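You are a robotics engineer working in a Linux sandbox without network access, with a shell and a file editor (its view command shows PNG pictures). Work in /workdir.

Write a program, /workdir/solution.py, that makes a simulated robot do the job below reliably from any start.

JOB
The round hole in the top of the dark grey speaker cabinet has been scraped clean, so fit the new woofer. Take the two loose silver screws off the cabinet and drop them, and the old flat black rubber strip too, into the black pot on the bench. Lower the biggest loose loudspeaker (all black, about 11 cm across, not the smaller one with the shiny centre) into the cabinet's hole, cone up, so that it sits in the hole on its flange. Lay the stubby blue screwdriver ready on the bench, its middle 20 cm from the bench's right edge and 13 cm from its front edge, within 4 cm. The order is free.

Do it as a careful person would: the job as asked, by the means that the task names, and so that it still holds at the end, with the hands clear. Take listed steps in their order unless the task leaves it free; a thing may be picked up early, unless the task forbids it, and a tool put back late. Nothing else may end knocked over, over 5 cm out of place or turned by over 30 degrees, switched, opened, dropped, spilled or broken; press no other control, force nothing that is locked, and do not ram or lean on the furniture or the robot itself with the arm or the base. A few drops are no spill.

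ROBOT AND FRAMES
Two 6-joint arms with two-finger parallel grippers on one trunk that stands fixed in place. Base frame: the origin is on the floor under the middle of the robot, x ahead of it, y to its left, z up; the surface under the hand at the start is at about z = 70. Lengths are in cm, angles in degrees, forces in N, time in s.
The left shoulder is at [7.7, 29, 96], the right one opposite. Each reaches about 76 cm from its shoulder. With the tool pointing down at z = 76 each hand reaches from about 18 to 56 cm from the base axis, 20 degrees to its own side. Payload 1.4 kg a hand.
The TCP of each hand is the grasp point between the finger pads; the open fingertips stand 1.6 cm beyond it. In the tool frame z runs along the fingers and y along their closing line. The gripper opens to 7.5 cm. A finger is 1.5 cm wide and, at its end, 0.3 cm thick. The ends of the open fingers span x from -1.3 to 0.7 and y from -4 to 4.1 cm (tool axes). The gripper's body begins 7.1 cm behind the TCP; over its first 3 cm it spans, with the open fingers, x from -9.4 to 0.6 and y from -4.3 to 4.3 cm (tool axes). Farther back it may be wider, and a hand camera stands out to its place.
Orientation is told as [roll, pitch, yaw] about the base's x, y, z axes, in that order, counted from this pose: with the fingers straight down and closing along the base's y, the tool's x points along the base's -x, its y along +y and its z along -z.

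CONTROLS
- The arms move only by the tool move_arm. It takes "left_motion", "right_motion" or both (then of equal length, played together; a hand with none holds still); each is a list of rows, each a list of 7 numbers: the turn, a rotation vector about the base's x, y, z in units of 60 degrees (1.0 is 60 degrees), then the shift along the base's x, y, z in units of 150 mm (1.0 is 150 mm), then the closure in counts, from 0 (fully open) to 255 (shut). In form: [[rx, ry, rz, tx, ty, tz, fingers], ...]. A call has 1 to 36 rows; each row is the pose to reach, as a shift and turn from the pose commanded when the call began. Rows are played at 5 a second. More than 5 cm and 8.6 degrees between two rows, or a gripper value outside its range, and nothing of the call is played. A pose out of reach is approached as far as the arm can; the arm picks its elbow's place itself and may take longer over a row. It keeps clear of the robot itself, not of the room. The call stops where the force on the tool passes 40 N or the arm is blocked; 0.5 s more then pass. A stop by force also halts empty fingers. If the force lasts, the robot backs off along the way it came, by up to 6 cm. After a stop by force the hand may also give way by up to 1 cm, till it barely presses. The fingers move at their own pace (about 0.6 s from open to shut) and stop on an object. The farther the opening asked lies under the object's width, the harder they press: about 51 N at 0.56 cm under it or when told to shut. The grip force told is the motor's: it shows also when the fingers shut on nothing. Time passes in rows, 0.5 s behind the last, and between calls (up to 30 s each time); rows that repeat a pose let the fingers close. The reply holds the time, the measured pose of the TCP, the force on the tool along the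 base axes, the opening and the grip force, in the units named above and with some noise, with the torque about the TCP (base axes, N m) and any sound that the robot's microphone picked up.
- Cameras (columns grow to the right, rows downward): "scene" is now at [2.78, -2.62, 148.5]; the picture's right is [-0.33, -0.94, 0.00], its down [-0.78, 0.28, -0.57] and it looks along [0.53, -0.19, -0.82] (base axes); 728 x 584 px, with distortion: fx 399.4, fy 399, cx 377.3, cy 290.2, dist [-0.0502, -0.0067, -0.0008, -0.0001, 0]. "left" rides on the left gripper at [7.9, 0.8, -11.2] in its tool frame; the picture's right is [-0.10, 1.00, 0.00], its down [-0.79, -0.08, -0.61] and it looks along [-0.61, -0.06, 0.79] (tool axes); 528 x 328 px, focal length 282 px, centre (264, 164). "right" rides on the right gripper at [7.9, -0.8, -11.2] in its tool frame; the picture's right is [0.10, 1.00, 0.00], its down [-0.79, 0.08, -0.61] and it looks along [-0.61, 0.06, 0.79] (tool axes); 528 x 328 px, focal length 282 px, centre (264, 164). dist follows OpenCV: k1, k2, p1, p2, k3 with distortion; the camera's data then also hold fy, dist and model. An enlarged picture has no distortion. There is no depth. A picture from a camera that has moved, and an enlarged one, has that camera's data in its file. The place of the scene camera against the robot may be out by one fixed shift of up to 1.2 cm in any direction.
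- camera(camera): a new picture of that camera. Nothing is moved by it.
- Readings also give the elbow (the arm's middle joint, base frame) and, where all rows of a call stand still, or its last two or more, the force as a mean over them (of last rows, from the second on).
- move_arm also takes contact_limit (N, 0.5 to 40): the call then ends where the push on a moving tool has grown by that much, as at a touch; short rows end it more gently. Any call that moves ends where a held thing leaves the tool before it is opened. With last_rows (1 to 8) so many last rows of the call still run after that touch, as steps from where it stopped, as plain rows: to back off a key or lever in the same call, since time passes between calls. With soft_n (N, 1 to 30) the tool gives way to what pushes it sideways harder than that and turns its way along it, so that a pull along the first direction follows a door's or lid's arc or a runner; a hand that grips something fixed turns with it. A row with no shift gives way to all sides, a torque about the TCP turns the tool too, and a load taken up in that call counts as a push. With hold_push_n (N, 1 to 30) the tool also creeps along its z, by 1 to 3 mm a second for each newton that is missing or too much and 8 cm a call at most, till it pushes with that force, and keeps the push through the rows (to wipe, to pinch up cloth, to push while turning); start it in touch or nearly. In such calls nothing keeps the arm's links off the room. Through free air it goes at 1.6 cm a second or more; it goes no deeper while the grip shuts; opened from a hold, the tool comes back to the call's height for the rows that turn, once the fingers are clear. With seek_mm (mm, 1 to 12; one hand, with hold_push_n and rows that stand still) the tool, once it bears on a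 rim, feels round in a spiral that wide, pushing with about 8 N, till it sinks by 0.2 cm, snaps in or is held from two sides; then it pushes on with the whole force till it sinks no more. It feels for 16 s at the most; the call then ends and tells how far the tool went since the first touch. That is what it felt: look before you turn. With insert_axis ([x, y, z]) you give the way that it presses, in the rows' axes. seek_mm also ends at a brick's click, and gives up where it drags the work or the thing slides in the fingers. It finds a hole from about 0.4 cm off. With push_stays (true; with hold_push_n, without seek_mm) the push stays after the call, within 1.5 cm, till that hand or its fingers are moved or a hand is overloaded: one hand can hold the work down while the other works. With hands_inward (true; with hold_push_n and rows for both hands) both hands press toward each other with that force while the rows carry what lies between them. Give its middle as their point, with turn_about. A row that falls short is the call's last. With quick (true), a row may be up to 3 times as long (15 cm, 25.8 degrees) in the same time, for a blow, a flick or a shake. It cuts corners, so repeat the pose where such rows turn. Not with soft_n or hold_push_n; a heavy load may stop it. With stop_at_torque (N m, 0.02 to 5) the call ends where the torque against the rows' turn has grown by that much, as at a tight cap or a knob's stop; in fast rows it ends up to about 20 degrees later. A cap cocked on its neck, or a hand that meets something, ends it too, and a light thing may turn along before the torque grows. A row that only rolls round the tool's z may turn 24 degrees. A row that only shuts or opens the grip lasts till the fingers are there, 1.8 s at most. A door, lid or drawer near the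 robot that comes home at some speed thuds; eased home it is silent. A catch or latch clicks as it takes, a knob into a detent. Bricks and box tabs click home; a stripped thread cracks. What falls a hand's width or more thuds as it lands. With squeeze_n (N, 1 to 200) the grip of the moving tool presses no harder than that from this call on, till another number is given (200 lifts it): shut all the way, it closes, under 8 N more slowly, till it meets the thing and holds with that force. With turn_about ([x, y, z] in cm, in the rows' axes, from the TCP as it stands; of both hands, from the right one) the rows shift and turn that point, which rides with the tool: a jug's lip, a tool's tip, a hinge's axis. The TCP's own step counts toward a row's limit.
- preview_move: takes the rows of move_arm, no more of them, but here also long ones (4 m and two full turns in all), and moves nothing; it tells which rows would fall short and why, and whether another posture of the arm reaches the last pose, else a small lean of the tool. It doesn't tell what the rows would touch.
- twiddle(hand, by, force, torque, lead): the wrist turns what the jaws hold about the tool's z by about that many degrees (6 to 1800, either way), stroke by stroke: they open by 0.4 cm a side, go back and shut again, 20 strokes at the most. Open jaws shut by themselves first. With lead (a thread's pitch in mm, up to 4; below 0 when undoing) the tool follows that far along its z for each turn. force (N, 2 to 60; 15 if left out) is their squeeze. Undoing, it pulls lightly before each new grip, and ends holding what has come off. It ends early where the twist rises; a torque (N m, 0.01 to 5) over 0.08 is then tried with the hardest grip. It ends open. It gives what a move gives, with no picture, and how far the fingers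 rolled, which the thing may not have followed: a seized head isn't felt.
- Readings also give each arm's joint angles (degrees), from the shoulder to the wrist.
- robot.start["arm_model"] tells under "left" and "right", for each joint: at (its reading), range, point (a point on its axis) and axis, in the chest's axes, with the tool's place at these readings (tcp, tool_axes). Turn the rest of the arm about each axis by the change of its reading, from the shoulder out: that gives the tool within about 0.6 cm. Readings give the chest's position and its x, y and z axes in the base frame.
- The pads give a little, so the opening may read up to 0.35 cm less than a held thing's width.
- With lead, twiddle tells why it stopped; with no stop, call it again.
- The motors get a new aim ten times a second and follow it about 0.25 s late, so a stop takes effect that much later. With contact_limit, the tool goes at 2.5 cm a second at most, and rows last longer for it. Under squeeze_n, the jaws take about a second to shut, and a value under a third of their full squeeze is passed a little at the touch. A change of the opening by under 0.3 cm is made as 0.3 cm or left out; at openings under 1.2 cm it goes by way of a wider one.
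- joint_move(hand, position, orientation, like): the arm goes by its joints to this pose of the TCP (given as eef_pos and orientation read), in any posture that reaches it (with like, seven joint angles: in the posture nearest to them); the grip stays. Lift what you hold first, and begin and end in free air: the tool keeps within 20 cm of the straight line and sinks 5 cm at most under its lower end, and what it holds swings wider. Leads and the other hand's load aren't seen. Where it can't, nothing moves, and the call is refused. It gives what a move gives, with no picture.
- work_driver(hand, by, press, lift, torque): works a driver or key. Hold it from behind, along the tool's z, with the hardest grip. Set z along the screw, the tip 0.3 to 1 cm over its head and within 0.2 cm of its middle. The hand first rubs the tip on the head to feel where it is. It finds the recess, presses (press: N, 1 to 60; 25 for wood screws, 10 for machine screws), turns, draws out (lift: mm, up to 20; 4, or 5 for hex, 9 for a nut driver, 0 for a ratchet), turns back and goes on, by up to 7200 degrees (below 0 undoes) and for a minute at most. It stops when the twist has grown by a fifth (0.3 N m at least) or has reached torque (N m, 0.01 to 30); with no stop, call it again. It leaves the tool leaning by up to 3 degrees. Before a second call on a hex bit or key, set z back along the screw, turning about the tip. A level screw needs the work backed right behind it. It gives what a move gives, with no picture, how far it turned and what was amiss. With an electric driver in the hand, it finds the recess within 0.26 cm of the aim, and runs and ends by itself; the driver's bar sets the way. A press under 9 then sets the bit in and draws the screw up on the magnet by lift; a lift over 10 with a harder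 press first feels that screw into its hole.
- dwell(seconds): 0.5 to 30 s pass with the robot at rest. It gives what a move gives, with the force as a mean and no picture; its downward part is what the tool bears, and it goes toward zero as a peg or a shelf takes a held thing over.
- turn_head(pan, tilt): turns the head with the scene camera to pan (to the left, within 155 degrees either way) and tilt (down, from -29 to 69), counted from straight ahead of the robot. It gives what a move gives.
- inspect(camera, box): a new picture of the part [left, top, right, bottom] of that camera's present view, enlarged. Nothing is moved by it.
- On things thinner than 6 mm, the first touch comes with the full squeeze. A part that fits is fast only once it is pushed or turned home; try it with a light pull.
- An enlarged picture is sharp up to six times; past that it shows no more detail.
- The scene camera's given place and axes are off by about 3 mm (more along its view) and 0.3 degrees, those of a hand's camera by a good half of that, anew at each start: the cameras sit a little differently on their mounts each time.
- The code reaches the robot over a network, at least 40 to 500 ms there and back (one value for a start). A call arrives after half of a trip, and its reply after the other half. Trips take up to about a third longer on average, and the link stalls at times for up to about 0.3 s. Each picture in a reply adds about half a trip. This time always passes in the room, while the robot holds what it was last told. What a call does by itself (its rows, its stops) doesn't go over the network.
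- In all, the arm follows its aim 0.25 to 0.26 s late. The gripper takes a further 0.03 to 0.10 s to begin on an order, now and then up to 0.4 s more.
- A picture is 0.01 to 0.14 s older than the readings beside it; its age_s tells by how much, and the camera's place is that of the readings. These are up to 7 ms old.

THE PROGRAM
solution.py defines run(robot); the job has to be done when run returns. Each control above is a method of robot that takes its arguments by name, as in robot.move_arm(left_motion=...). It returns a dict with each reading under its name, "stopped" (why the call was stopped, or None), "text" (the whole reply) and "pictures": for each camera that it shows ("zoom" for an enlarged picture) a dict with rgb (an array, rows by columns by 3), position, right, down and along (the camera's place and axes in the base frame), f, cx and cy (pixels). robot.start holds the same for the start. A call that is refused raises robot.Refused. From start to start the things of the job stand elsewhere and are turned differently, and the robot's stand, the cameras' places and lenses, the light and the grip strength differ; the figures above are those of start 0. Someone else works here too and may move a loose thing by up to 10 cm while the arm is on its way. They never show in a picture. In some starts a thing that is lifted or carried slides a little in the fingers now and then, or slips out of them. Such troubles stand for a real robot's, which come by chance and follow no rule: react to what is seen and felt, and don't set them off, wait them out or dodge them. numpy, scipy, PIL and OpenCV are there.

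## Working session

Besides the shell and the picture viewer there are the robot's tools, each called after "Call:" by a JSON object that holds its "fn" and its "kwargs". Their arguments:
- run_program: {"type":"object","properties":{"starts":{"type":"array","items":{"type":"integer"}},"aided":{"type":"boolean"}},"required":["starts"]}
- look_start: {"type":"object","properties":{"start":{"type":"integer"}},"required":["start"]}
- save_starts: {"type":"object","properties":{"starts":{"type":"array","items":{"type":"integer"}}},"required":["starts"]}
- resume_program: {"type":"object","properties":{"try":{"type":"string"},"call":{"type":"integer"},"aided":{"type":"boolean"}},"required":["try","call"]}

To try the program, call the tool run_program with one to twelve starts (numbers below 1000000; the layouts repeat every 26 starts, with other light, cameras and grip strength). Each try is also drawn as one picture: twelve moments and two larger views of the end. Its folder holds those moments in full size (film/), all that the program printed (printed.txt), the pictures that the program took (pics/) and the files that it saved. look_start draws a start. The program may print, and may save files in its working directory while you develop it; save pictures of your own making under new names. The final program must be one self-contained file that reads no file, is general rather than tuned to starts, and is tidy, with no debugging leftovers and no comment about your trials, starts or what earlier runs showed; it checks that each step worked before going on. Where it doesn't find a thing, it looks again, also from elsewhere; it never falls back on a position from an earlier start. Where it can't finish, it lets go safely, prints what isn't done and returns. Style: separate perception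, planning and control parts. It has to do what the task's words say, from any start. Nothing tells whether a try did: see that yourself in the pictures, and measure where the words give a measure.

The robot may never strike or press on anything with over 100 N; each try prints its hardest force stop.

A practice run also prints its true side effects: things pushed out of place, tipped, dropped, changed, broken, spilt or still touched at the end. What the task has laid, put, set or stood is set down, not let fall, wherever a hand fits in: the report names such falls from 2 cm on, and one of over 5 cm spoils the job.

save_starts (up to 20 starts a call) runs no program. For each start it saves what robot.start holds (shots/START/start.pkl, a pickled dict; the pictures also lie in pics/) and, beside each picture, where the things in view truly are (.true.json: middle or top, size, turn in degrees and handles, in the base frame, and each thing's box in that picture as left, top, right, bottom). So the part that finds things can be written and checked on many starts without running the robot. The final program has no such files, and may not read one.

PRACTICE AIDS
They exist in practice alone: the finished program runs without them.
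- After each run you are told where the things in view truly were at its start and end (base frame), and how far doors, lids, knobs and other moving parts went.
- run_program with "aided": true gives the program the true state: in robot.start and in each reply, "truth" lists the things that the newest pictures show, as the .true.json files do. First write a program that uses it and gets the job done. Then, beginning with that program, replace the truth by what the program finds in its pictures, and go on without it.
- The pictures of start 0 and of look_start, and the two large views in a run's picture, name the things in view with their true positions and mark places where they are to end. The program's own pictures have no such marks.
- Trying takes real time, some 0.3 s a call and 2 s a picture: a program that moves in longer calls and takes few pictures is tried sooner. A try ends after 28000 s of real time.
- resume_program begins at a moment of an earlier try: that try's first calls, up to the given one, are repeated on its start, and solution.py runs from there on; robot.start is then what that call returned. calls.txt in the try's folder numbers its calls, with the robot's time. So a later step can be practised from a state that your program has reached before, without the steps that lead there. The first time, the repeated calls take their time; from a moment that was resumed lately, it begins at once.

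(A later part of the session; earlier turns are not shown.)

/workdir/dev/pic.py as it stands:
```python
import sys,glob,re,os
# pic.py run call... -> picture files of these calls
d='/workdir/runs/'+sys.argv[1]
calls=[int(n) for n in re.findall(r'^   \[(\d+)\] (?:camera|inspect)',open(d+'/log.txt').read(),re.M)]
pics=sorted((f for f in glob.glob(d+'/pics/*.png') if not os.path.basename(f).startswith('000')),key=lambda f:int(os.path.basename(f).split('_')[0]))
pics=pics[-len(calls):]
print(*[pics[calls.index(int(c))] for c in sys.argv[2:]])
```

```bash
cd /workdir; cat src/5_skills.py; cat dev/t_held.py; cat dev/hook.py; cat dev/build.sh; cat dev/sub.py
```

```text
# --------------------------------------------------------------------------
# Skills: getting about and looking round
# --------------------------------------------------------------------------

AHEAD = Pose.level((45, 0, BENCH_Z))
HEAD_TURNS = ((0, 54), (-35, 60), (35, 60))                     # counted from straight across the bench
BLIND_SPOTS = np.array([(x, y + aside, BENCH_Z) for x, aside in ((26, 0), (22, 10))
                        for y in (-3, -45, -24, 18)])           # where the plate is in the head's way
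ON_BENCH = {"woofer": WOOFER, "screwdriver": DRIVER, "strip": STRIP, "screw": SCREW_ON_WOOD}


class Worker:
    """The robot, together with what it knows of the scene."""

    def __init__(self, robot):
        self.rig, self.scene = Rig(robot), Scene()

    def travel(self, arm, goal, pace=1.0, load=()):
        """Bring an arm to goal round whatever is in the way."""
        arm.misreading = np.eye(3)
        arm.follow(Space(arm.hand, self.scene.blocks(), arm.gap, load=load).route(arm.pose, goal), pace)

    def park(self, but=None):
        for arm in self.rig.arms.values():
            if arm is not but and length(arm.pose.p - parking(arm.hand).p) > 5:
                self.travel(arm, parking(arm.hand))

    def ready(self, hand, gap=FULL_GAP):
        """An arm with its fingers set, the other one out of its way."""
        arm = self.rig.arms[hand]
        self.park(but=arm)
        arm.open(gap)
        return arm

    def inspect(self, point, reach):
        """An enlarged view from the head, which turns toward point unless it has that well in view."""
        sight, (pan, tilt) = unit(point - EYE), self.rig.readings["head pan, tilt"]
        if sight @ tool_axes(pan, 90 - tilt)[:, 2] < np.cos(np.radians(27)):
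            self.rig.turn_head(bearing(sight), 50)
        return self.rig.look_closely("scene", point, reach)

    def views(self):
        """Views of the bench: from the head with the arms parked, then from the hands."""
        self.park()
        for pan, tilt in HEAD_TURNS:
            self.rig.turn_head(self.scene.bench.yaw + pan, tilt)
            yield self.rig.look("scene")
        if "cabinet" in self.scene.poses:
            for spot in BLIND_SPOTS:
                hand, pose = plan_look_down(self.scene, spot)
                if not self.rig.arms[hand].holding:
                    self.travel(self.ready(hand), pose)
                    yield self.rig.look(hand)

    def survey(self, *wanted):
        """Note where things are, from as many views as it takes to see the wanted ones. Returns the names seen."""
        seen = set(self.scene.bench.edges) - set(wanted)
        things = [name for name in ON_BENCH if name != "screw" or name in wanted]
        for view in self.views():
            seen |= {name for name in ("pot", "cabinet") if name not in seen and self.note(name, view)}
            if "cabinet" in self.scene.poses:
                seen |= {name for name in things if name not in seen and self.note(name, view)}
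                seen |= {name for name in EDGES if name not in seen and self.note_edge(name, view, seen)}
            if seen.issuperset(wanted):
                return seen
        raise Failed("can't find the " + " and the ".join(set(wanted) - seen))

    def note(self, name, view):
        if name == "pot":
            pose = find_ring(view, POT, POT_RING, AHEAD, 60)
        elif name == "cabinet":
            pose = self.find_cabinet(view)
        else:
            pose = self.find_thing(ON_BENCH[name], view)
        if pose:
            if not self.scene.poses:
                self.scene.bench.yaw = bench_yaw(view, pose.p)
            self.scene.poses[name] = pose if toppled(pose) else Pose.level(pose.p, pose.yaw)
        return bool(pose)

    def note_edge(self, name, view, seen):
        """Where the screwdriver shows too, the edge is reckoned from it, so that the camera's error drops out."""
        bench, (middle, reach) = self.scene.bench, self.scene.edge_area(name)
        edge = find_edge(view, middle, bench.inward(name), reach)
        if edge:
            if view.camera == "scene":
                bench.yaw = wrap(edge.yaw - EDGES[name])
            driver = "screwdriver" in seen and confirm(view, DRIVER, self.scene.poses["screwdriver"].p)
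            bench.edges[name] = edge.p + (self.scene.poses["screwdriver"].p - driver.p if driver else 0)
        return bool(edge)

    def find_cabinet(self, view):
        hole = find_ring(view, HOLE, HOLE_RING, AHEAD, 60)
        close = hole and self.rig.look_closely(view.camera, hole.p, 13)
        hole = hole and fit_ring(close, hole, HOLE_RING)
        return hole and Pose.level(hole.p, cabinet_yaw(close, hole.p))

    def find_thing(self, pattern, view):
        """The pose of a thing on the bench that also stands up to a closer look, or None."""
        area = self.scene.bare if pattern is SCREW_ON_WOOD else self.scene.beside_pot
        for rough in islice(find_on_bench(view, pattern, AHEAD.p, 50, area), 4):
            pose = confirm(self.rig.look_closely(view.camera, rough.p, 10), pattern, rough.p)
            if pose:
                return Pose(at_height(pose.p, pattern.z), pose.R)
        return None
import sys,time,pickle; sys.path.insert(0,'/workdir/dev')
from t_hw import *
from multiprocessing import Pool
def sc(f):
    P=json.load(open(f[:-4]+'.json')); P['rgb']=cv2.imread(f)[...,::-1]; return P
def held_cases():
  for d in sorted(glob.glob('/workdir/runs/0[3-9]*')):
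    if not os.path.exists(d+'/log.txt'): continue
    L=open(d+'/log.txt').read()
    for m in re.finditer(r'\] (.) \d+r .*-> \[([^\]]*)\] az(\S+)/(\S+) F \[.*\] gap (0\.[123]\d?) .*\n(?:.*(?:turn_head|camera|TRUE).*\n)*.*\[(\d+)\] inspect scene\n((?:.*TRUE.*\n)*)(?=.*fit_woofer)',L):
        t=re.findall(r'TRUE new four-inch woofer \[(.*?)\] (\S+) (\S+)',L[:m.end()]); p=re.findall(r'plan reach it \(\S+ \(\w+ <.*?> (\S+) (\S+?)[ )]',L[:m.start()])
        if not t or not p: continue
        f=subprocess.check_output(['python3','/workdir/dev/pic.py',d.split('/')[-1],m[6]],text=True).strip()
        if os.path.exists(f): yield d.split('/')[-1].replace('_start','/')+':'+m[6],f,{'l':'left','r':'right'}[m[1]],np.array(m[2].split(),float),float(m[3]),float(m[4]),int(p[-1][0]),int(p[-1][1]),np.array(eval(t[-1][0])),float(t[-1][1]),float(t[-1][2])
def one(c):
    name,f,h,p,az,lean,skew,roll,tp,ty,tt=c; tool=Pose(p,tool_axes(az,lean,roll)); j,_=skeleton(h,posture(h,tool))
    v=View('scene',sc(f),finger_solids(tool,.2)+arm_solids(j,tool),(.3,.7)); t=time.time()
    G=[tool@woofer_in_hand(skew+s,roll,dr) for dr,s in product((6,16),(0,-35,35,-70,70))]
    F=sorted((x for g in G for x in woofer_fits(v,spun(g,45),3,1.,float(sys.argv[1]))),key=lambda x:-x[0])
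    ok=lambda w:abs(wrap(w.yaw-ty-45,90))<5 and length((w.apply((0,0,-2.4))-tp)[:2])<1.8
    good=[m for m,w in F if ok(w)]; bad=[m for m,w in F if not ok(w)]
    return name,max(good,default=0),max(bad,default=0),time.time()-t,(F[0][1].apply((0,0,-2.4))-tp if F else np.zeros(3))
if __name__=='__main__':
    R=Pool().map(one,list(held_cases())); print(len(R),'time',np.mean([r[3] for r in R]),'err sd',np.std([r[4] for r in R],0),np.mean([r[4] for r in R],0))
    print(' '.join(f'{r[0]} {r[1]:.1f}/{r[2]:.1f}' for r in sorted(R,key=lambda r:r[1]-r[2])[:14])); print(np.percentile([r[1] for r in R],[5,25,50]),np.percentile([r[2] for r in R],[50,75,95,100]))
# ---- development hook
import sys as _sys, functools as _ft, time as _time
_sys.path.insert(0,'/workdir/dev')
np.set_printoptions(precision=2,suppress=True,linewidth=200)
_log=open('log.txt','w'); _n=[0]; _T={}; _rig=[None]
def _p(*a): print(*a,file=_log,flush=True)
def _f(x):
    if isinstance(x,Pose): return f'<{x.p} y{x.yaw:.0f} t{x.tilt:.1f}>'
    if isinstance(x,Pattern): return [k for k,v in globals().items() if isinstance(v,Pattern) and v.probes is x.probes][0]
    if isinstance(x,View): return x.camera
    if isinstance(x,Screw): return f'S{x.head if x.upright else _f(x.lying)}'
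    if isinstance(x,list) and len(x)>6: return _f(x[len(x)//2])
    if isinstance(x,(list,tuple)): return '('+' '.join(map(_f,x))+')'
    if isinstance(x,np.ndarray) and x.shape==(3,3): return f'az{bearing(x[:,2]):.0f}/{np.degrees(np.arccos(np.clip(-x[2,2],-1,1))):.0f}'
    if isinstance(x,float): return f'{x:.2f}'
    return str(x) if x is None or isinstance(x,(str,int,np.ndarray,np.bool_)) else '.'
def _wrap(f,name):
    @_ft.wraps(f)
    def g(*a,**k):
        if name.startswith('Worker'): _p('##',name)
        try: r=f(*a,**k)
        except Failed as e: _p('  !!',name,e); raise
        if hasattr(r,'__next__') and not name.startswith('Worker'): _S.clear(); r=list(r); _p('  ',name,_f(a[1]),'->',len(r),_f(r[:3]),np.array(_S[:3])); return iter(r)
        if not name.startswith('Worker'): _p('  ',name,_f(a),'->',_f(r))
        return r
    return g
for _k in list(globals()):
    if _k.startswith(('find_','sight_','screws_on')) or _k in('fit_ring','fit_woofer','bench_yaw','confirm','hole_filling'): globals()[_k]=_wrap(globals()[_k],_k)
for _C in (Step,IntoPot,Screws,Strip,Woofer,Screwdriver):
  for _k,_v in list(vars(_C).items()):
    if _k in('done','take','put','let_go','set_down','release','push'): setattr(_C,_k,_wrap(_v,'Worker.'+_C.__name__+'.'+_k))
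_fin=Step.finish
def _finish(self):
    r=_fin(self); b=self.scene.bench
    _p('#### FINISHED',self.name,r,self.rig.readings['time_s'],'goal',b.point(DRIVER_PLACE) if len(b.edges)==2 else None,'yaw',b.yaw); return r
Step.finish=_finish
_S=[]
_ch=cheapest
def cheapest(o,what):
    o=list(o); _p('   plan',what,_f(min(o,key=lambda x:x[0],default=None))); return _ch(o,what)
_run=run
def run(robot):
    global camera_shift
    if robot.start['time_s']>1:
        camera_shift=lambda *a:np.zeros(3); robot.start['pictures']={h:robot.camera(camera=h)['pictures'][h] for h in SIDE}
    try: _run(robot)
    except SystemExit: print('CUT')
_call=Rig.call
def _c(self,control,**a):
    if _n[0]>420: raise SystemExit
    _rig[0]=self; _n[0]+=1; r=_call(self,control,**a)
    if control=='move_arm':
        h='left' if 'left_motion' in a else 'right'; P=self.arms[h].pose; m=a[h+'_motion']
        _p(f'   [{_n[0]}] {h[0]} {len(m)}r',np.array(m[-1][3:6])*15,'->',P.p,_f(P.R),'F',r[h+'_ft_force'],'gap',r[h+'_finger_gap'],r['stopped'] or '',*(['q',r[h+'_joint angles']] if r['stopped'] else []),*[k for k in a if 'motion' not in k],*[l for l in r['text'].split('\n') if 'sound' in l.lower() or 'leant' in l or 'out of reach' in l])
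    else:
        _p(f'   [{_n[0]}]',control,a.get('camera',''))
        for t in r.get('truth') or []:
            if any(w in t['name'] for w in('screw','strip','four-inch','pot','subwoofer')) and 'centre' in t:
                v=(t['centre'],t.get('yaw'),t.get('tilt'))
                if v not in _T.setdefault(t['name'],[v]): _p('       TRUE',t['name'],*v)
                _T[t['name']].append(v)
    return r
Rig.call=_c
#!/bin/bash
# build.sh [hook.py] : joins the parts; with a hook, appends it for development; ONLY="Strip," picks steps
cd /workdir; python3 - "$@" <<'Q'
import glob,sys,os
s='\n\n'.join(open(f).read() for f in sorted(glob.glob('src/[0-9]*.py')))
open('dev/main.py','w').write(s)
if sys.argv[1:]: s=s.replace('        yield Pose(weight.sum(0)','        _S.append(scores[k, i, j]); yield Pose(weight.sum(0)')
if os.environ.get('ONLY'): s=s.replace('(Screws, Strip, Woofer, Screwdriver)','('+os.environ['ONLY']+')')
open('solution.py','w').write(s+''.join('\n\n'+open(f).read() for f in sys.argv[1:]))
Q
import glob
def sub(f,*pairs):
    f=glob.glob(f'/workdir/src/{f}*.py')[0] if len(str(f))<3 else f
    s=open(f).read()
    for a,b in pairs:
        assert s.count(a)==1,(f,a[:60],s.count(a)); s=s.replace(a,b)
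    open(f,'w').write(s)
def put(f,start,new):
    "replace the top-level (or same-indent) definition beginning with start"
    import re
    f=glob.glob(f'/workdir/src/{f}*.py')[0]; s=open(f).read(); assert s.count('\n'+start)==1,(f,start,s.count('\n'+start))
    i=s.index('\n'+start)+1; ind=len(start)-len(start.lstrip())
    m=re.compile(r'\n\n+(?= {0,%d}\S)'%ind).search(s,i); j=m.start() if m else len(s.rstrip())
    open(f,'w').write(s[:i]+new.strip('\n')+s[j:])
```

```bash
cd /workdir; cat src/2_perception.py; cat dev/t_hw.py
```

```text
# --------------------------------------------------------------------------
# Perception: from pictures to poses
# --------------------------------------------------------------------------

LIGHT, COOL, GREEN = range(3)   # channels: log brightness, log blue over red, log green over red


class View:
    """A picture with its camera. Whatever lies behind the given solids is masked out.

    doubts tells by how much things may seem tilted, and too high or low,
    because the camera is not quite where it is said to be.
    """

    def __init__(self, camera, picture, solids=(), doubts=(0, 0)):
        self.camera = camera
        self.tilt_doubt, self.height_doubt = doubts
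        self.origin = np.array(picture["position"], float)
        self.axes = np.array([picture[name] for name in ("right", "down", "along")], float)
        self.focal = np.array([picture["f"], picture.get("fy", picture["f"])])
        self.centre = np.array([picture["cx"], picture["cy"]])
        self.distortion = np.array(picture.get("dist", np.zeros(5)), float)
        self.rgb = np.asarray(picture["rgb"], np.float32)
        self.size = np.array(self.rgb.shape[1::-1])
        self.hidden = np.zeros(self.rgb.shape[:2], np.uint8)
        for points, radius in solids:
            pixels = self.project(points[:, None] + circle(radius, 8) @ self.axes).reshape(-1, 2)
            pixels = pixels[np.isfinite(pixels[:, 0])].clip(-30000, 30000)
            if len(pixels) > 2:
                cv2.fillConvexPoly(self.hidden, cv2.convexHull(pixels.astype(np.int32)), 1)

    def project(self, points):
        """Pixels of points; NaN for those behind the camera."""
        x, y, z = np.moveaxis((np.asarray(points, float) - self.origin) @ self.axes.T, -1, 0)
        z = np.where(z > 0.5, z, np.nan)
        x, y = x / z, y / z
        k1, k2, p1, p2, k3 = self.distortion
        r2 = np.minimum(x * x + y * y, 2.5)
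        radial = 1 + r2 * (k1 + r2 * (k2 + r2 * k3))
        bent = (x * radial + 2 * p1 * x * y + p2 * (r2 + 2 * x * x),
                y * radial + 2 * p2 * x * y + p1 * (r2 + 2 * y * y))
        return np.stack(bent, -1) * self.focal + self.centre

    def onto(self, point, z):
        """Where the line of sight to point is at height z."""
        return self.origin + (point - self.origin) * (z - self.origin[2]) / (point[2] - self.origin[2])

    def scale(self, point):
        """Pixels per cm at point."""
        return self.focal[0] / max((point - self.origin) @ self.axes[2], 1.0)

    def unmasked(self):
        view = copy(self)
        view.hidden = np.zeros_like(self.hidden)
        return view

    def channels(self, blur):
        red, green, blue = np.moveaxis(cv2.GaussianBlur(self.rgb, (0, 0), max(blur, 0.5)) + 6, -1, 0)
        image = np.log(np.dstack([(red + green + blue) / 3, blue / red, green / red]))
        image[self.hidden > 0] = np.nan
        return image

    def plan(self, frame, reach, cell):
        """The channels on a square grid in the xy plane of frame, indexed [x, y], and the grid's points."""
        steps = cell * np.arange(-round(reach / cell), round(reach / cell) + 1)
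        points = frame.apply(np.stack(np.meshgrid(steps, steps, [0.0], indexing="ij"), -1)[:, :, 0])
        return sample(self.channels(0.4 * cell * self.scale(frame.p)), self.project(points)), points


def sample(image, pixels):
    """Values of image at a two-dimensional array of pixels; NaN outside it."""
    pixels = np.nan_to_num(pixels, nan=-9.0).clip(-9, 9999).astype(np.float32)
    return cv2.remap(image, pixels, None, cv2.INTER_LINEAR, borderValue=(np.nan,) * 3)


def camera_shift(view, tool):
    """How far a hand's camera is from its stated place, in the tool's axes, as the open fingers' outline shows."""
    image, shift = view.channels(0.7), np.zeros(3)
    corners = tool.apply([FINGER_OUTLINE * (1, side, 1) for side in (-1, 1)])
    outline = np.linspace(corners[:, :-1], corners[:, 1:], 10)[1:-1]
    normals = unit(np.gradient(view.project(outline), axis=0)).reshape(-1, 2)[:, ::-1] * (1, -1)
    for step in (0.08, 0.015):
        shifts = shift + step * np.array(list(product(range(-9, 10), range(-9, 10), range(-24, 25))))
        pixels = view.project(outline.reshape(-1, 3) - (shifts @ view.axes)[:, None])
        contrast = length(sample(image, pixels + 1.2 * normals) - sample(image, pixels - 1.2 * normals))
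        shift = shifts[(np.tanh(np.nan_to_num(contrast) / 0.3).mean(1) - 0.02 * length(shifts) ** 2).argmax()]
    return shift @ view.axes @ tool.R


def woody(plan):
    """Which cells of a plan have the colour of the bench's wood."""
    warm = plan[..., COOL] < -0.2
    hue = plan[..., GREEN] - 0.3 * plan[..., COOL]
    usual = hue[warm & (abs(hue) < 0.12)]
    return warm & (abs(hue - (np.median(usual) if usual.size else 0)) < 0.06)


@dataclass(frozen=True)
class Pattern:
    """How a thing looks in a plane, at height z if the plane is level.

    A probe is (channel, contrast, spot, places beside it): the spot differs from
    all those places by the contrast. The look repeats after a turn by period.
    bare is the width of a square about the thing, and its least share of wood.
    """
    z: float
    period: float
    probes: list
    least_score: float = 0.6
    cell: float = 0.25
    bare: tuple = (16, 0.4)


def ring_pattern(z, radius):
    return Pattern(z, 0, [(LIGHT, 0.3, radius * u, [(radius - 0.9) * u, (radius + 0.9) * u])
                          for u in circle(1, 28)[:, :2]]
                   + [(LIGHT, 0.7, radius * u, [0.6 * radius * u]) for u in circle(1, 20)[:, :2]], 0.5)


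def screw_pattern(channel, contrast, least_score):
    """The head at the origin, the shank along x."""
    return Pattern(CABINET_Z + SCREW_RADIUS, 360,
                   [(channel, contrast, (0, y), [(0, -0.58), (0, 0.58), (-0.6, 0)]) for y in (-0.18, 0, 0.18)]
                   + [(channel, 0.7 * contrast, (x, 0), [(x, -0.4), (x, 0.4)]) for x in (0.55, 0.7, 0.85)],
                   least_score, 0.07)


HOLE = ring_pattern(CABINET_Z, HOLE_RING)
POT = ring_pattern(POT_Z, POT_RING)
WOOFER = Pattern(BENCH_Z + WOOFER_HEIGHT, 0,
                 [(COOL, 0.35, r * u, [6.5 * u]) for u in circle(1, 24)[:, :2] for r in (3.0, 5.0)],
                 0.5, 0.4, bare=(16, 0.25))
STRIP = Pattern(BENCH_Z + 0.2, 180,
                [(COOL, 0.35, (x, 0), [(x, -1.2), (x, 1.2)]) for x in np.linspace(-3.2, 3.2, 9)]
                + [(COOL, 0.35, (3.3 * end, 0), [(4.6 * end, 0)]) for end in (-1, 1)])
DRIVER = Pattern(BENCH_Z + DRIVER_RADIUS + 0.3, 360,
                 [(COOL, 0.35, (x, y), [(-2.0, y)]) for x in (-4.1, 0.15) for y in (-0.7, 0, 0.7)]
                 + [(COOL, 0.8, (x, 0), [(x, -2.6), (x, 2.6), (end, 0.8), (end, -0.8)])
                    for x, end in ((-4.1, -5.6), (0.15, 1.8))]
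                 + [(COOL, 0.3, (-2.0, y), [(-2.0, 2.4 * y)]) for y in (-1.1, 1.1)]
                 + [(COOL, 0.2, (x, 0), [(x, -0.9), (x, 0.9)]) for x in (1.8, 2.8, 3.8)])
SHINING_SCREW = screw_pattern(LIGHT, 0.5, 0.55)
SCREW_ON_PANEL = screw_pattern(COOL, -0.15, 0.8)
SCREW_ON_WOOD = Pattern(BENCH_Z + SCREW_RADIUS, 180,
                        [(COOL, 0.35, (x, 0), [(x, -0.5), (x, 0.5), *circle(1.2, 16)[:, :2]]) for x in (-0.5, 0, 0.5)],
                        0.4, 0.1, bare=(4, 0.6))


def match(view, pattern, frame, reach, allowed=None, ground=None, yaws=None):
    """Poses in the xy plane of frame, within reach, at which the pattern shows; best first.

    allowed(plan, points) may rule out places. ground(points) may mark the even
    surface that the thing is on; all else is then painted over in its colour.
    """
    cell = pattern.cell
    margin = 2 + round(max(length(np.array(probe[3])).max() for probe in pattern.probes) / cell)
    plan, points = view.plan(frame, reach + margin * cell, cell)
    if ground:
        plan[~ground(points)] = np.nanmedian(plan[ground(points)], axis=0)
    layers, core = np.moveaxis(plan, -1, 0).copy(), np.s_[margin:-margin, margin:-margin]
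    size = len(points) - 2 * margin
    if yaws is None:
        yaws = np.arange(0, pattern.period or 1, 7.5)
    scores = np.zeros((len(yaws), size, size), np.float32)

    def around(channel, offset):
        i, j = margin + np.rint(offset / cell).astype(int)
        return layers[channel, i:i + size, j:j + size]

    for score, yaw in zip(scores, yaws):
        spin = turn("z", yaw)[:2, :2]
        for channel, contrast, spot, beside in pattern.probes:
            excess = np.min([(around(channel, spin @ spot) - around(channel, spin @ b)) / contrast for b in beside], 0)
            score += np.where(np.isnan(excess), 0.3, np.tanh(1.5 * excess).clip(-0.3))
    scores /= len(pattern.probes)
    if allowed:
        scores *= allowed(plan, points)[core]

    points = points[core]
    while scores.max() > pattern.least_score:
        k, i, j = np.unravel_index(scores.argmax(), scores.shape)
        close = length(points - points[i, j]) < max(0.8 * margin * cell, 1.3)
        turns = wrap(yaws - yaws[k], pattern.period or 360)
        weight = (scores[:, close] - scores[k, i, j] + 0.08).clip(0) * (abs(turns) < 30)[:, None]
        weight /= weight.sum()
        yield Pose(weight.sum(0) @ points[close], frame.R @ turn("z", yaws[k] + weight.sum(1) @ turns))
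        scores[:, close] = 0


def find_on_bench(view, pattern, near, reach, area=None):
    """Level poses at which the pattern shows with bare wood about it; best first."""
    def allowed(plan, points):
        width, share = pattern.bare
        wood, seen = (ndimage.uniform_filter(cells.astype(float), round(width / pattern.cell))
                      for cells in (woody(plan), np.isfinite(plan[..., LIGHT])))
        return (wood > share * seen) & (area(points) if area else True)

    return match(view, pattern, Pose.level(at_height(near, pattern.z)), reach, allowed)


@dataclass
class Bench:
    """The direction from the bench's front to its back, and a point on each edge seen so far."""
    yaw: float = 0.0
    edges: dict = field(default_factory=dict)

    def inward(self, edge):
        return heading(self.yaw + EDGES[edge])

    def holds(self, points, margin):
        return np.all([(points - point) @ self.inward(edge) > margin for edge, point in self.edges.items()], axis=0)

    def point(self, distances):
        """The point at the given distances from the edges."""
        return BENCH_Z * UP + sum((self.edges[edge] @ self.inward(edge) + distance) * self.inward(edge)
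                                  for edge, distance in distances.items())


def bench_yaw(view, near):
    """The direction from the robot across the bench, square to the wood's grain."""
    plan, _ = view.plan(Pose.level(at_height(near, BENCH_Z)), 22, 0.2)
    bare = ndimage.binary_erosion(ndimage.median_filter(woody(plan), 5), iterations=5)
    slope_x, slope_y = np.gradient(plan[..., LIGHT])
    slopes = np.nan_to_num(slope_x + 1j * slope_y)[bare]
    return float(np.degrees(np.angle(np.sum(slopes ** 2 / (abs(slopes) + 0.01)))) / 2)


def find_edge(view, near, inward, reach):
    """A pose on the straight line where the wood's warm colour ends, x pointing onto the wood; or None."""
    best, best_support, cell = None, 9.0, 0.25
    for yaw in bearing(inward) + np.arange(-6, 6.1, 0.75):
        plan, points = view.plan(Pose.level(at_height(near, BENCH_Z), yaw), reach, cell)
        band = cv2.blur(np.nan_to_num(plan), (7, 3))
        unseen = ndimage.maximum_filter(np.isnan(plan[..., COOL]), (17, 7))
        wood = np.roll(ndimage.uniform_filter(woody(plan).astype(float), (12, 7)), -8, 0) > 0.7
        sharp, lasting = (np.roll(band, cells, 0) - np.roll(band, -cells, 0) for cells in (2, 7))
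        step = np.minimum(sharp[..., COOL] + 0.15 * abs(sharp[..., LIGHT]), 2 * lasting[..., COOL])
        votes = (1.7 * np.tanh(step / 0.15).clip(0) - 0.7) * (wood & ~unseen)
        row = 15 + votes[15:-15].sum(1).argmax()
        if votes[row].sum() * cell > best_support:
            best_support = votes[row].sum() * cell
            best = Pose.level(np.average(points[row], 0, votes[row].clip(0)), yaw)
    return best


def fit_pose(prior, errors, doubts, guess):
    """The pose that makes errors(pose) small, ignoring stray ones; doubts is how large its step from prior may be."""
    result = least_squares(lambda step: np.r_[errors(prior.moved(step)), step / doubts],
                           prior.step_to(guess), loss="soft_l1", x_scale=[5, 5, 5, 1, 1, 1], max_nfev=40)
    return prior.moved(result.x)


def fit_ring(view, prior, radius, reach=1.4):
    """The pose of a pale ring that shows within reach of prior, or None."""
    scale, outward = view.scale(prior.p), circle(1, 60)
    flattening = max(abs(unit(view.origin - prior.p) @ prior.R[:, 2]), 0.15)
    light = view.channels(0.1 * scale * flattening)[..., LIGHT].copy()

    shifts = np.array(list(product(np.arange(-reach, reach, 0.16), np.arange(-reach, reach, 0.16 * flattening))))
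    pose, most = None, 0
    for tilt in view.tilt_doubt * np.arange(-2, 3):
        tilted = prior.moved(np.r_[tilt * unit(np.cross(UP, view.origin - prior.p)), 0, 0, 0])
        inner, middle, outer = (sample(light, view.project(tilted.apply(r * outward)) + scale * shifts[:, None])
                                for r in (radius - 0.8, radius, radius + 0.8))
        support = np.nan_to_num(np.tanh((middle - np.maximum(inner, outer)) / 0.3)).clip(0).sum(1)
        if support.max() >= most:
            pose, most = tilted.shifted(shifts[support.argmax()] @ view.axes[:2]), support.max()

    for window in (1.0, 0.6, 0.4):
        offsets = np.arange(-window - 0.5, window + 0.51, 0.05)
        pixels = view.project(pose.apply(outward[:, None] * (radius + offsets)[:, None]))
        across = sample(light, pixels)
        ridge = np.nan_to_num(across[:, 10:-10] - np.maximum(across[:, :-20], across[:, 20:]))
        seen = ridge.max(1) > 0.12
        if seen.sum() < 22:
            return None
        weight = (ridge - 0.5 * ridge.max(1, keepdims=True)).clip(0)[seen]
        found = (np.nan_to_num(pixels[seen, 10:-10]) * weight[..., None]).sum(1) / weight.sum(1, keepdims=True)
        ring = view.project(pose.apply(radius * outward))
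        normals = unit(np.roll(ring, 1, 0) - np.roll(ring, -1, 0))[seen, ::-1] * (1, -1)

        def errors(trial):
            misses = view.project(trial.apply(radius * outward[seen])) - found
            return np.nan_to_num((misses * normals).sum(1) / max(0.07 * scale, 0.55), nan=9.0)

        pose = fit_pose(prior, errors, (view.tilt_doubt, view.tilt_doubt, 0.01, 5, 5, view.height_doubt), pose)
    return pose if (abs(errors(pose)) < 1.3).sum() >= max(22, 0.7 * seen.sum()) else None


def find_ring(view, pattern, radius, near, reach):
    """The pose of a pale ring within reach of the pose near, turned like it; or None."""
    for rise in (0, -view.height_doubt, view.height_doubt):
        for rough in match(view, pattern, Pose.level(at_height(near.p, pattern.z + rise), near.yaw), reach):
            pose = fit_ring(view, rough, radius)
            if pose and pose.tilt < 12 and abs(pose.p[2] - pattern.z) < 3.5:
                return pose
    return None


def cabinet_yaw(view, hole):
    """The turn about the hole at which the cabinet's outline and dark feet fit best."""
    image = view.channels(0.07 * view.scale(hole))
    outline = [((x, side * CABINET_HALF_WIDTH, 0.2), (0, side, 0))
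               for x in np.linspace(-4, 8.5, 12) for side in (-1, 1)]
    outline += [((x, y, 0.2), (np.sign(x), 0, 0)) for x in CABINET_X for y in np.linspace(-4.5, 4.5, 12)]
    edge, outward = np.moveaxis(np.array(outline, float), 1, 0)
    feet = np.array([[(x, y, 0.3) for x, y in CABINET_FEET]])
    panel = np.nanmedian(sample(image, view.project(hole + circle(6.8, 40)[None]))[..., LIGHT])

    def score(yaw):
        pose = Pose.level(hole, yaw)
        inside, outside = sample(image, view.project(pose.apply([edge - 0.3 * outward, edge + 0.3 * outward])))
        darkness = panel - sample(image, view.project(pose.apply(feet)))[..., LIGHT]
        return (np.nan_to_num(np.tanh(length(inside - outside) / 0.4)).mean()
                + 0.5 * np.nan_to_num(np.tanh(darkness / 0.4)).mean())

    return max(np.arange(0, 360, 1.5), key=score)


def ring_kernel(inner, outer, cell):
    steps = cell * np.arange(-round(outer / cell), round(outer / cell) + 1)
    radii = np.hypot(*np.meshgrid(steps, steps))
    kernel = ((inner <= radii) & (radii <= outer)).astype(np.float32)
    return kernel / kernel.sum()


def eyelet_spots(view, plane, grey, least_strength):
    """Places and strengths of the small pale rings on an even, grey ground in a plane."""
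    cell = 0.05
    plan, points = view.unmasked().plan(plane, 10, cell)
    plan = np.nan_to_num(plan - grey, nan=2.0)
    ring, ground = ring_kernel(0.12, 0.26, cell), ring_kernel(0.34, 0.48, cell)
    around = cv2.filter2D(plan, -1, ground)
    uneven = cv2.filter2D(plan[..., LIGHT] ** 2, -1, ground) - around[..., LIGHT] ** 2
    paler = np.tanh(cv2.morphologyEx(plan[..., LIGHT], cv2.MORPH_TOPHAT, np.ones((13, 13), np.uint8)) / 0.35)
    shape = cv2.filter2D(paler, -1, ring) - cv2.filter2D(paler, -1, ground)
    strength = (shape - 0.5 * np.sqrt(uneven.clip(0)) - length(around[..., COOL:])
                - (abs(around[..., LIGHT]) - 0.5).clip(0))
    peaks = (shape == cv2.dilate(shape, np.ones((11, 11), np.uint8))) & (strength > least_strength)
    slopes = np.stack(np.gradient(shape), -1)[peaks]
    bends = np.stack([ndimage.correlate1d(shape, (-1, 2, -1), axis) for axis in (0, 1)], -1)[peaks]
    return points[peaks] + cell * slopes / (bends + 1e-6) @ plane.R[:, :2].T, strength[peaks]


def woofer_fits(view, priors, tilt_doubt, place_doubt, least_strength):
    """Merits and poses of the woofer near the priors, from the silver eyelets in at least three of its ears."""
    doubts = np.array([tilt_doubt, tilt_doubt, 30, place_doubt, place_doubt, view.height_doubt])
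    middle, eyelets = priors[len(priors) // 2], circle(EYELET_RADIUS, 4)
    scale = view.scale(middle.p)
    image = view.channels(0.1 * scale)

    def colours(pose, radii):
        values = sample(image, view.project(pose.apply([circle(radius, 36) for radius in radii]))).reshape(-1, 3)
        return values[np.isfinite(values[:, LIGHT])]

    cone = colours(middle, (2.0, 3.0, 4.0))
    if len(cone) < 30:
        return
    grey = np.median(cone, axis=0)
    spots, strengths = eyelet_spots(view, middle, grey, least_strength)
    spots, pairings = view.project(spots), {}
    for prior in priors:
        gaps = spots[:, None] - np.nan_to_num(view.project(prior.apply(eyelets)), nan=-999.0)
        for shift in gaps[length(gaps) < 3.2 * scale]:
            merit = strengths[:, None] * (1 - (length(gaps - shift) / (0.9 * scale)) ** 2).clip(0)
            chosen = tuple(np.where(merit.max(0) > 0, merit.argmax(0), -1))
            if chosen.count(-1) <= 1 and merit.max(0).sum() > pairings.get(chosen, (0,))[0]:
                pairings[chosen] = merit.max(0).sum(), prior

    for chosen, (_, prior) in pairings.items():
        used = np.array(chosen) >= 0
        found = np.array(chosen)[used]

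        def errors(trial):
            misses = view.project(trial.apply(eyelets[used])) - spots[found]
            return np.nan_to_num(misses, nan=999.0).ravel() / (0.025 * scale)

        pose = fit_pose(prior, errors, doubts, prior)
        strain = np.sum(np.r_[errors(pose) / 3, prior.step_to(pose) / doubts] ** 2)
        rim = length((colours(pose, (4.4, 5.3)) - grey) * (0.2, 1, 1))
        yield strengths[found].sum() - 0.02 * strain - 2 * np.mean(rim > 0.2), pose


def best_fit(fits, least_merit):
    return max([(least_merit, None), *fits], key=lambda fit: fit[0])[1]


def fit_woofer(view, priors, tilt_doubt, place_doubt=3.0):
    """The woofer's pose near one of the priors, or None."""
    return best_fit(woofer_fits(view, priors, tilt_doubt, place_doubt, 0.1), 0.4)


def toppled(pose):
    return pose.tilt > TOPPLED_TILT / 2


def fit_toppled_woofer(view, near):
    """The woofer's pose if it lies on its side with its face in view, else None."""
    priors = [Pose(view.onto(near, TOPPLED_Z), turn("yz", (TOPPLED_TILT, azimuth))) for azimuth in range(0, 360, 15)]
    facing_camera = [prior for prior in priors if prior.local(view.origin)[2] > 0]
    return best_fit((fit for prior in facing_camera for fit in woofer_fits(view, spun(prior, 45), 5, 3, 0.3)), 1.2)


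def hole_filling(view, cabinet):
    """The share of the cabinet's hole in which something grey shows in place of the dark inside."""
    plan, points = view.plan(cabinet, 7.5, 0.25)
    radii = length(points - cabinet.p)
    light, cool, _ = (plan[radii < 4.3] - np.nanmedian(plan[(6.5 < radii) & (radii < 7.5)], axis=0)).T
    return np.mean((light > -0.9) & (cool > -0.3))


def spun(pose, reach):
    """The pose in steps of a turn about its z, by up to reach either way."""
    return [pose @ Pose.level((0, 0, 0), spin) for spin in range(-reach, reach + 1, 3)]


def seek_woofer(view, prior):
    """The woofer's pose where prior may be several cm out, or None."""
    fits = (fit_woofer(view, spun(prior.shifted(shift @ view.axes), 12), view.tilt_doubt)
            for shift in (np.zeros(3), *circle(3, 6)))
    return next(filter(None, fits), None)


def confirm(view, pattern, near):
    """The pose of a thing on the bench if it shows clearly in a close view, else None."""
    if pattern is not WOOFER:
        return next(find_on_bench(view, replace(pattern, least_score=0.8), near, 4), None)
    rough = next(find_on_bench(view, pattern, near, 4), None)
    pose = rough and fit_woofer(view, spun(rough, 45), view.tilt_doubt)
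    if pose and pose.tilt < 12 and length(pose.p - rough.p) < 4:
        return pose
    return rough and fit_toppled_woofer(view, rough.p)


@dataclass(frozen=True, eq=False)
class Screw:
    """A screw, in the cabinet's frame. Standing on its tip, it looks as if it lay with its tip toward the camera."""
    lying: Pose         # its middle if it lies, with x along it
    head: np.ndarray    # its head if it stands
    upright: bool


def screws_on_cabinet(view, cabinet, pattern):
    """The screws on the cabinet's top panel that show as the pattern; best first."""
    middle = cabinet @ Pose.level((np.mean(CABINET_X), 0, SCREW_RADIUS))
    feet = [view.onto(cabinet.apply((*foot, z)), middle.p[2]) for foot in CABINET_FEET for z in (0, 1, FOOT_HEIGHT)]

    def bare_panel(points):
        x, y, _ = np.moveaxis(cabinet.local(points), -1, 0)
        return ((CABINET_X[0] + 1 < x) & (x < CABINET_X[1] - 1) & (abs(y) < CABINET_HALF_WIDTH - 1)
                & (np.hypot(x, y) > HOLE_RING + 0.5) & (np.hypot(abs(x) - PILOT_HOLES, abs(y) - PILOT_HOLES) > 0.45)
                & np.all([length(points - foot) > FOOT_RADIUS + 0.1 for foot in feet], axis=0))

    def silvery(plan, _):
        light, cool, _ = np.moveaxis(plan - np.nanmedian(plan, axis=(0, 1)), -1, 0)
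        pale = cv2.blur(light, (5, 5)) > 0.35
        glinting = (cv2.blur(abs(light), (7, 7)) > 0.2) & (ndimage.maximum_filter(light, 13) > 0.3)
        return (pale if pattern is SHINING_SCREW else glinting) & (ndimage.minimum_filter(cool, 5) > -0.4)

    return [Screw(lying=cabinet.inverse() @ pose @ Pose.level((0.3, 0, 0)),
                  head=cabinet.local(view.onto(pose.p, cabinet.p[2] + SCREW_HEAD)),
                  upright=abs(wrap(pose.yaw - bearing(view.origin - pose.p))) < 12)
            for pose in match(view, pattern, middle, 10.5, silvery, bare_panel)]


def sight_screw(view, head, reach):
    """Where an upright screw's head is, seen from the side, if it is as far away as head; or None."""
    sight = unit(at_height(view.origin - head, 0))
    facing = Pose(head, np.c_[-UP, np.cross(UP, sight), sight])
    pose = next(match(view, SHINING_SCREW, facing, reach, yaws=np.array([-6.0, 0.0, 6.0])), None)
    return pose and pose.p
import os,sys,json,re,glob,subprocess; os.environ['OMP_NUM_THREADS']='1'; sys.path.insert(0,'/workdir/dev')
import main
from main import *
np.set_printoptions(precision=2,suppress=True)
def cases(pats):
  for d in sorted(sum((glob.glob('/workdir/runs/'+a) for a in pats),[])):
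    L=open(d+'/log.txt').read()
    for n,h,p,y in re.findall(r'\[(\d+)\] inspect (left|right)\n(?: +TRUE.*\n)* +fit_woofer \(\w+ <\[(.*?)\] y(\S+)',L):
        f=subprocess.check_output(['python3','/workdir/dev/pic.py',d.split('/')[-1],n],text=True).strip()
        yield d[-3:]+':'+n,h,f,Pose.level(np.array(p.split(),float),float(y))
def load(h,f):
    P=json.load(open(f[:-4]+'.json')); P['rgb']=cv2.imread(f)[...,::-1]; s=SIDE[h]
    A=np.array([[-.1*s,1,0],[-.79,-.08*s,-.61],[-.61,-.06*s,.79]]); u,_,vt=np.linalg.svd(np.array([P[k] for k in('right','down','along')]).T@A); R=u@vt
    T=Pose(np.array(P['position'])-R@(7.9,.8*s,-11.2),R)
    return View(h,P,finger_solids(T,7.5)+[(T.apply(GRIPPER_BODY),.2),(PLATE_POINTS,.5)],(3.,1.5)),T
if __name__=='__main__':
  fp=main.fit_pose; rec={}
  def fit(prior,errors,doubts,guess):
    r=fp(prior,errors,doubts,guess); rec[id(r)]=(r,errors(r)); return r
  main.fit_pose=fit
  for name,h,f,prior in cases(sys.argv[1:]):
    v,T=load(h,f); w=seek_woofer(v,prior)
    if not w: print(name,None); continue
    e=rec[id(w)][1]; l=T.local(w.p)-CAMERA
    print(f'{name} n{len(e)//2} e{abs(e).max():.1f} t{w.tilt:.0f} y{wrap(w.yaw-prior.yaw):.0f} s{np.degrees(np.arctan2(-l[0],l[2])):.0f}/{l[1]*-np.sign(T.R[2,1]):.1f}',end=' | ')
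```

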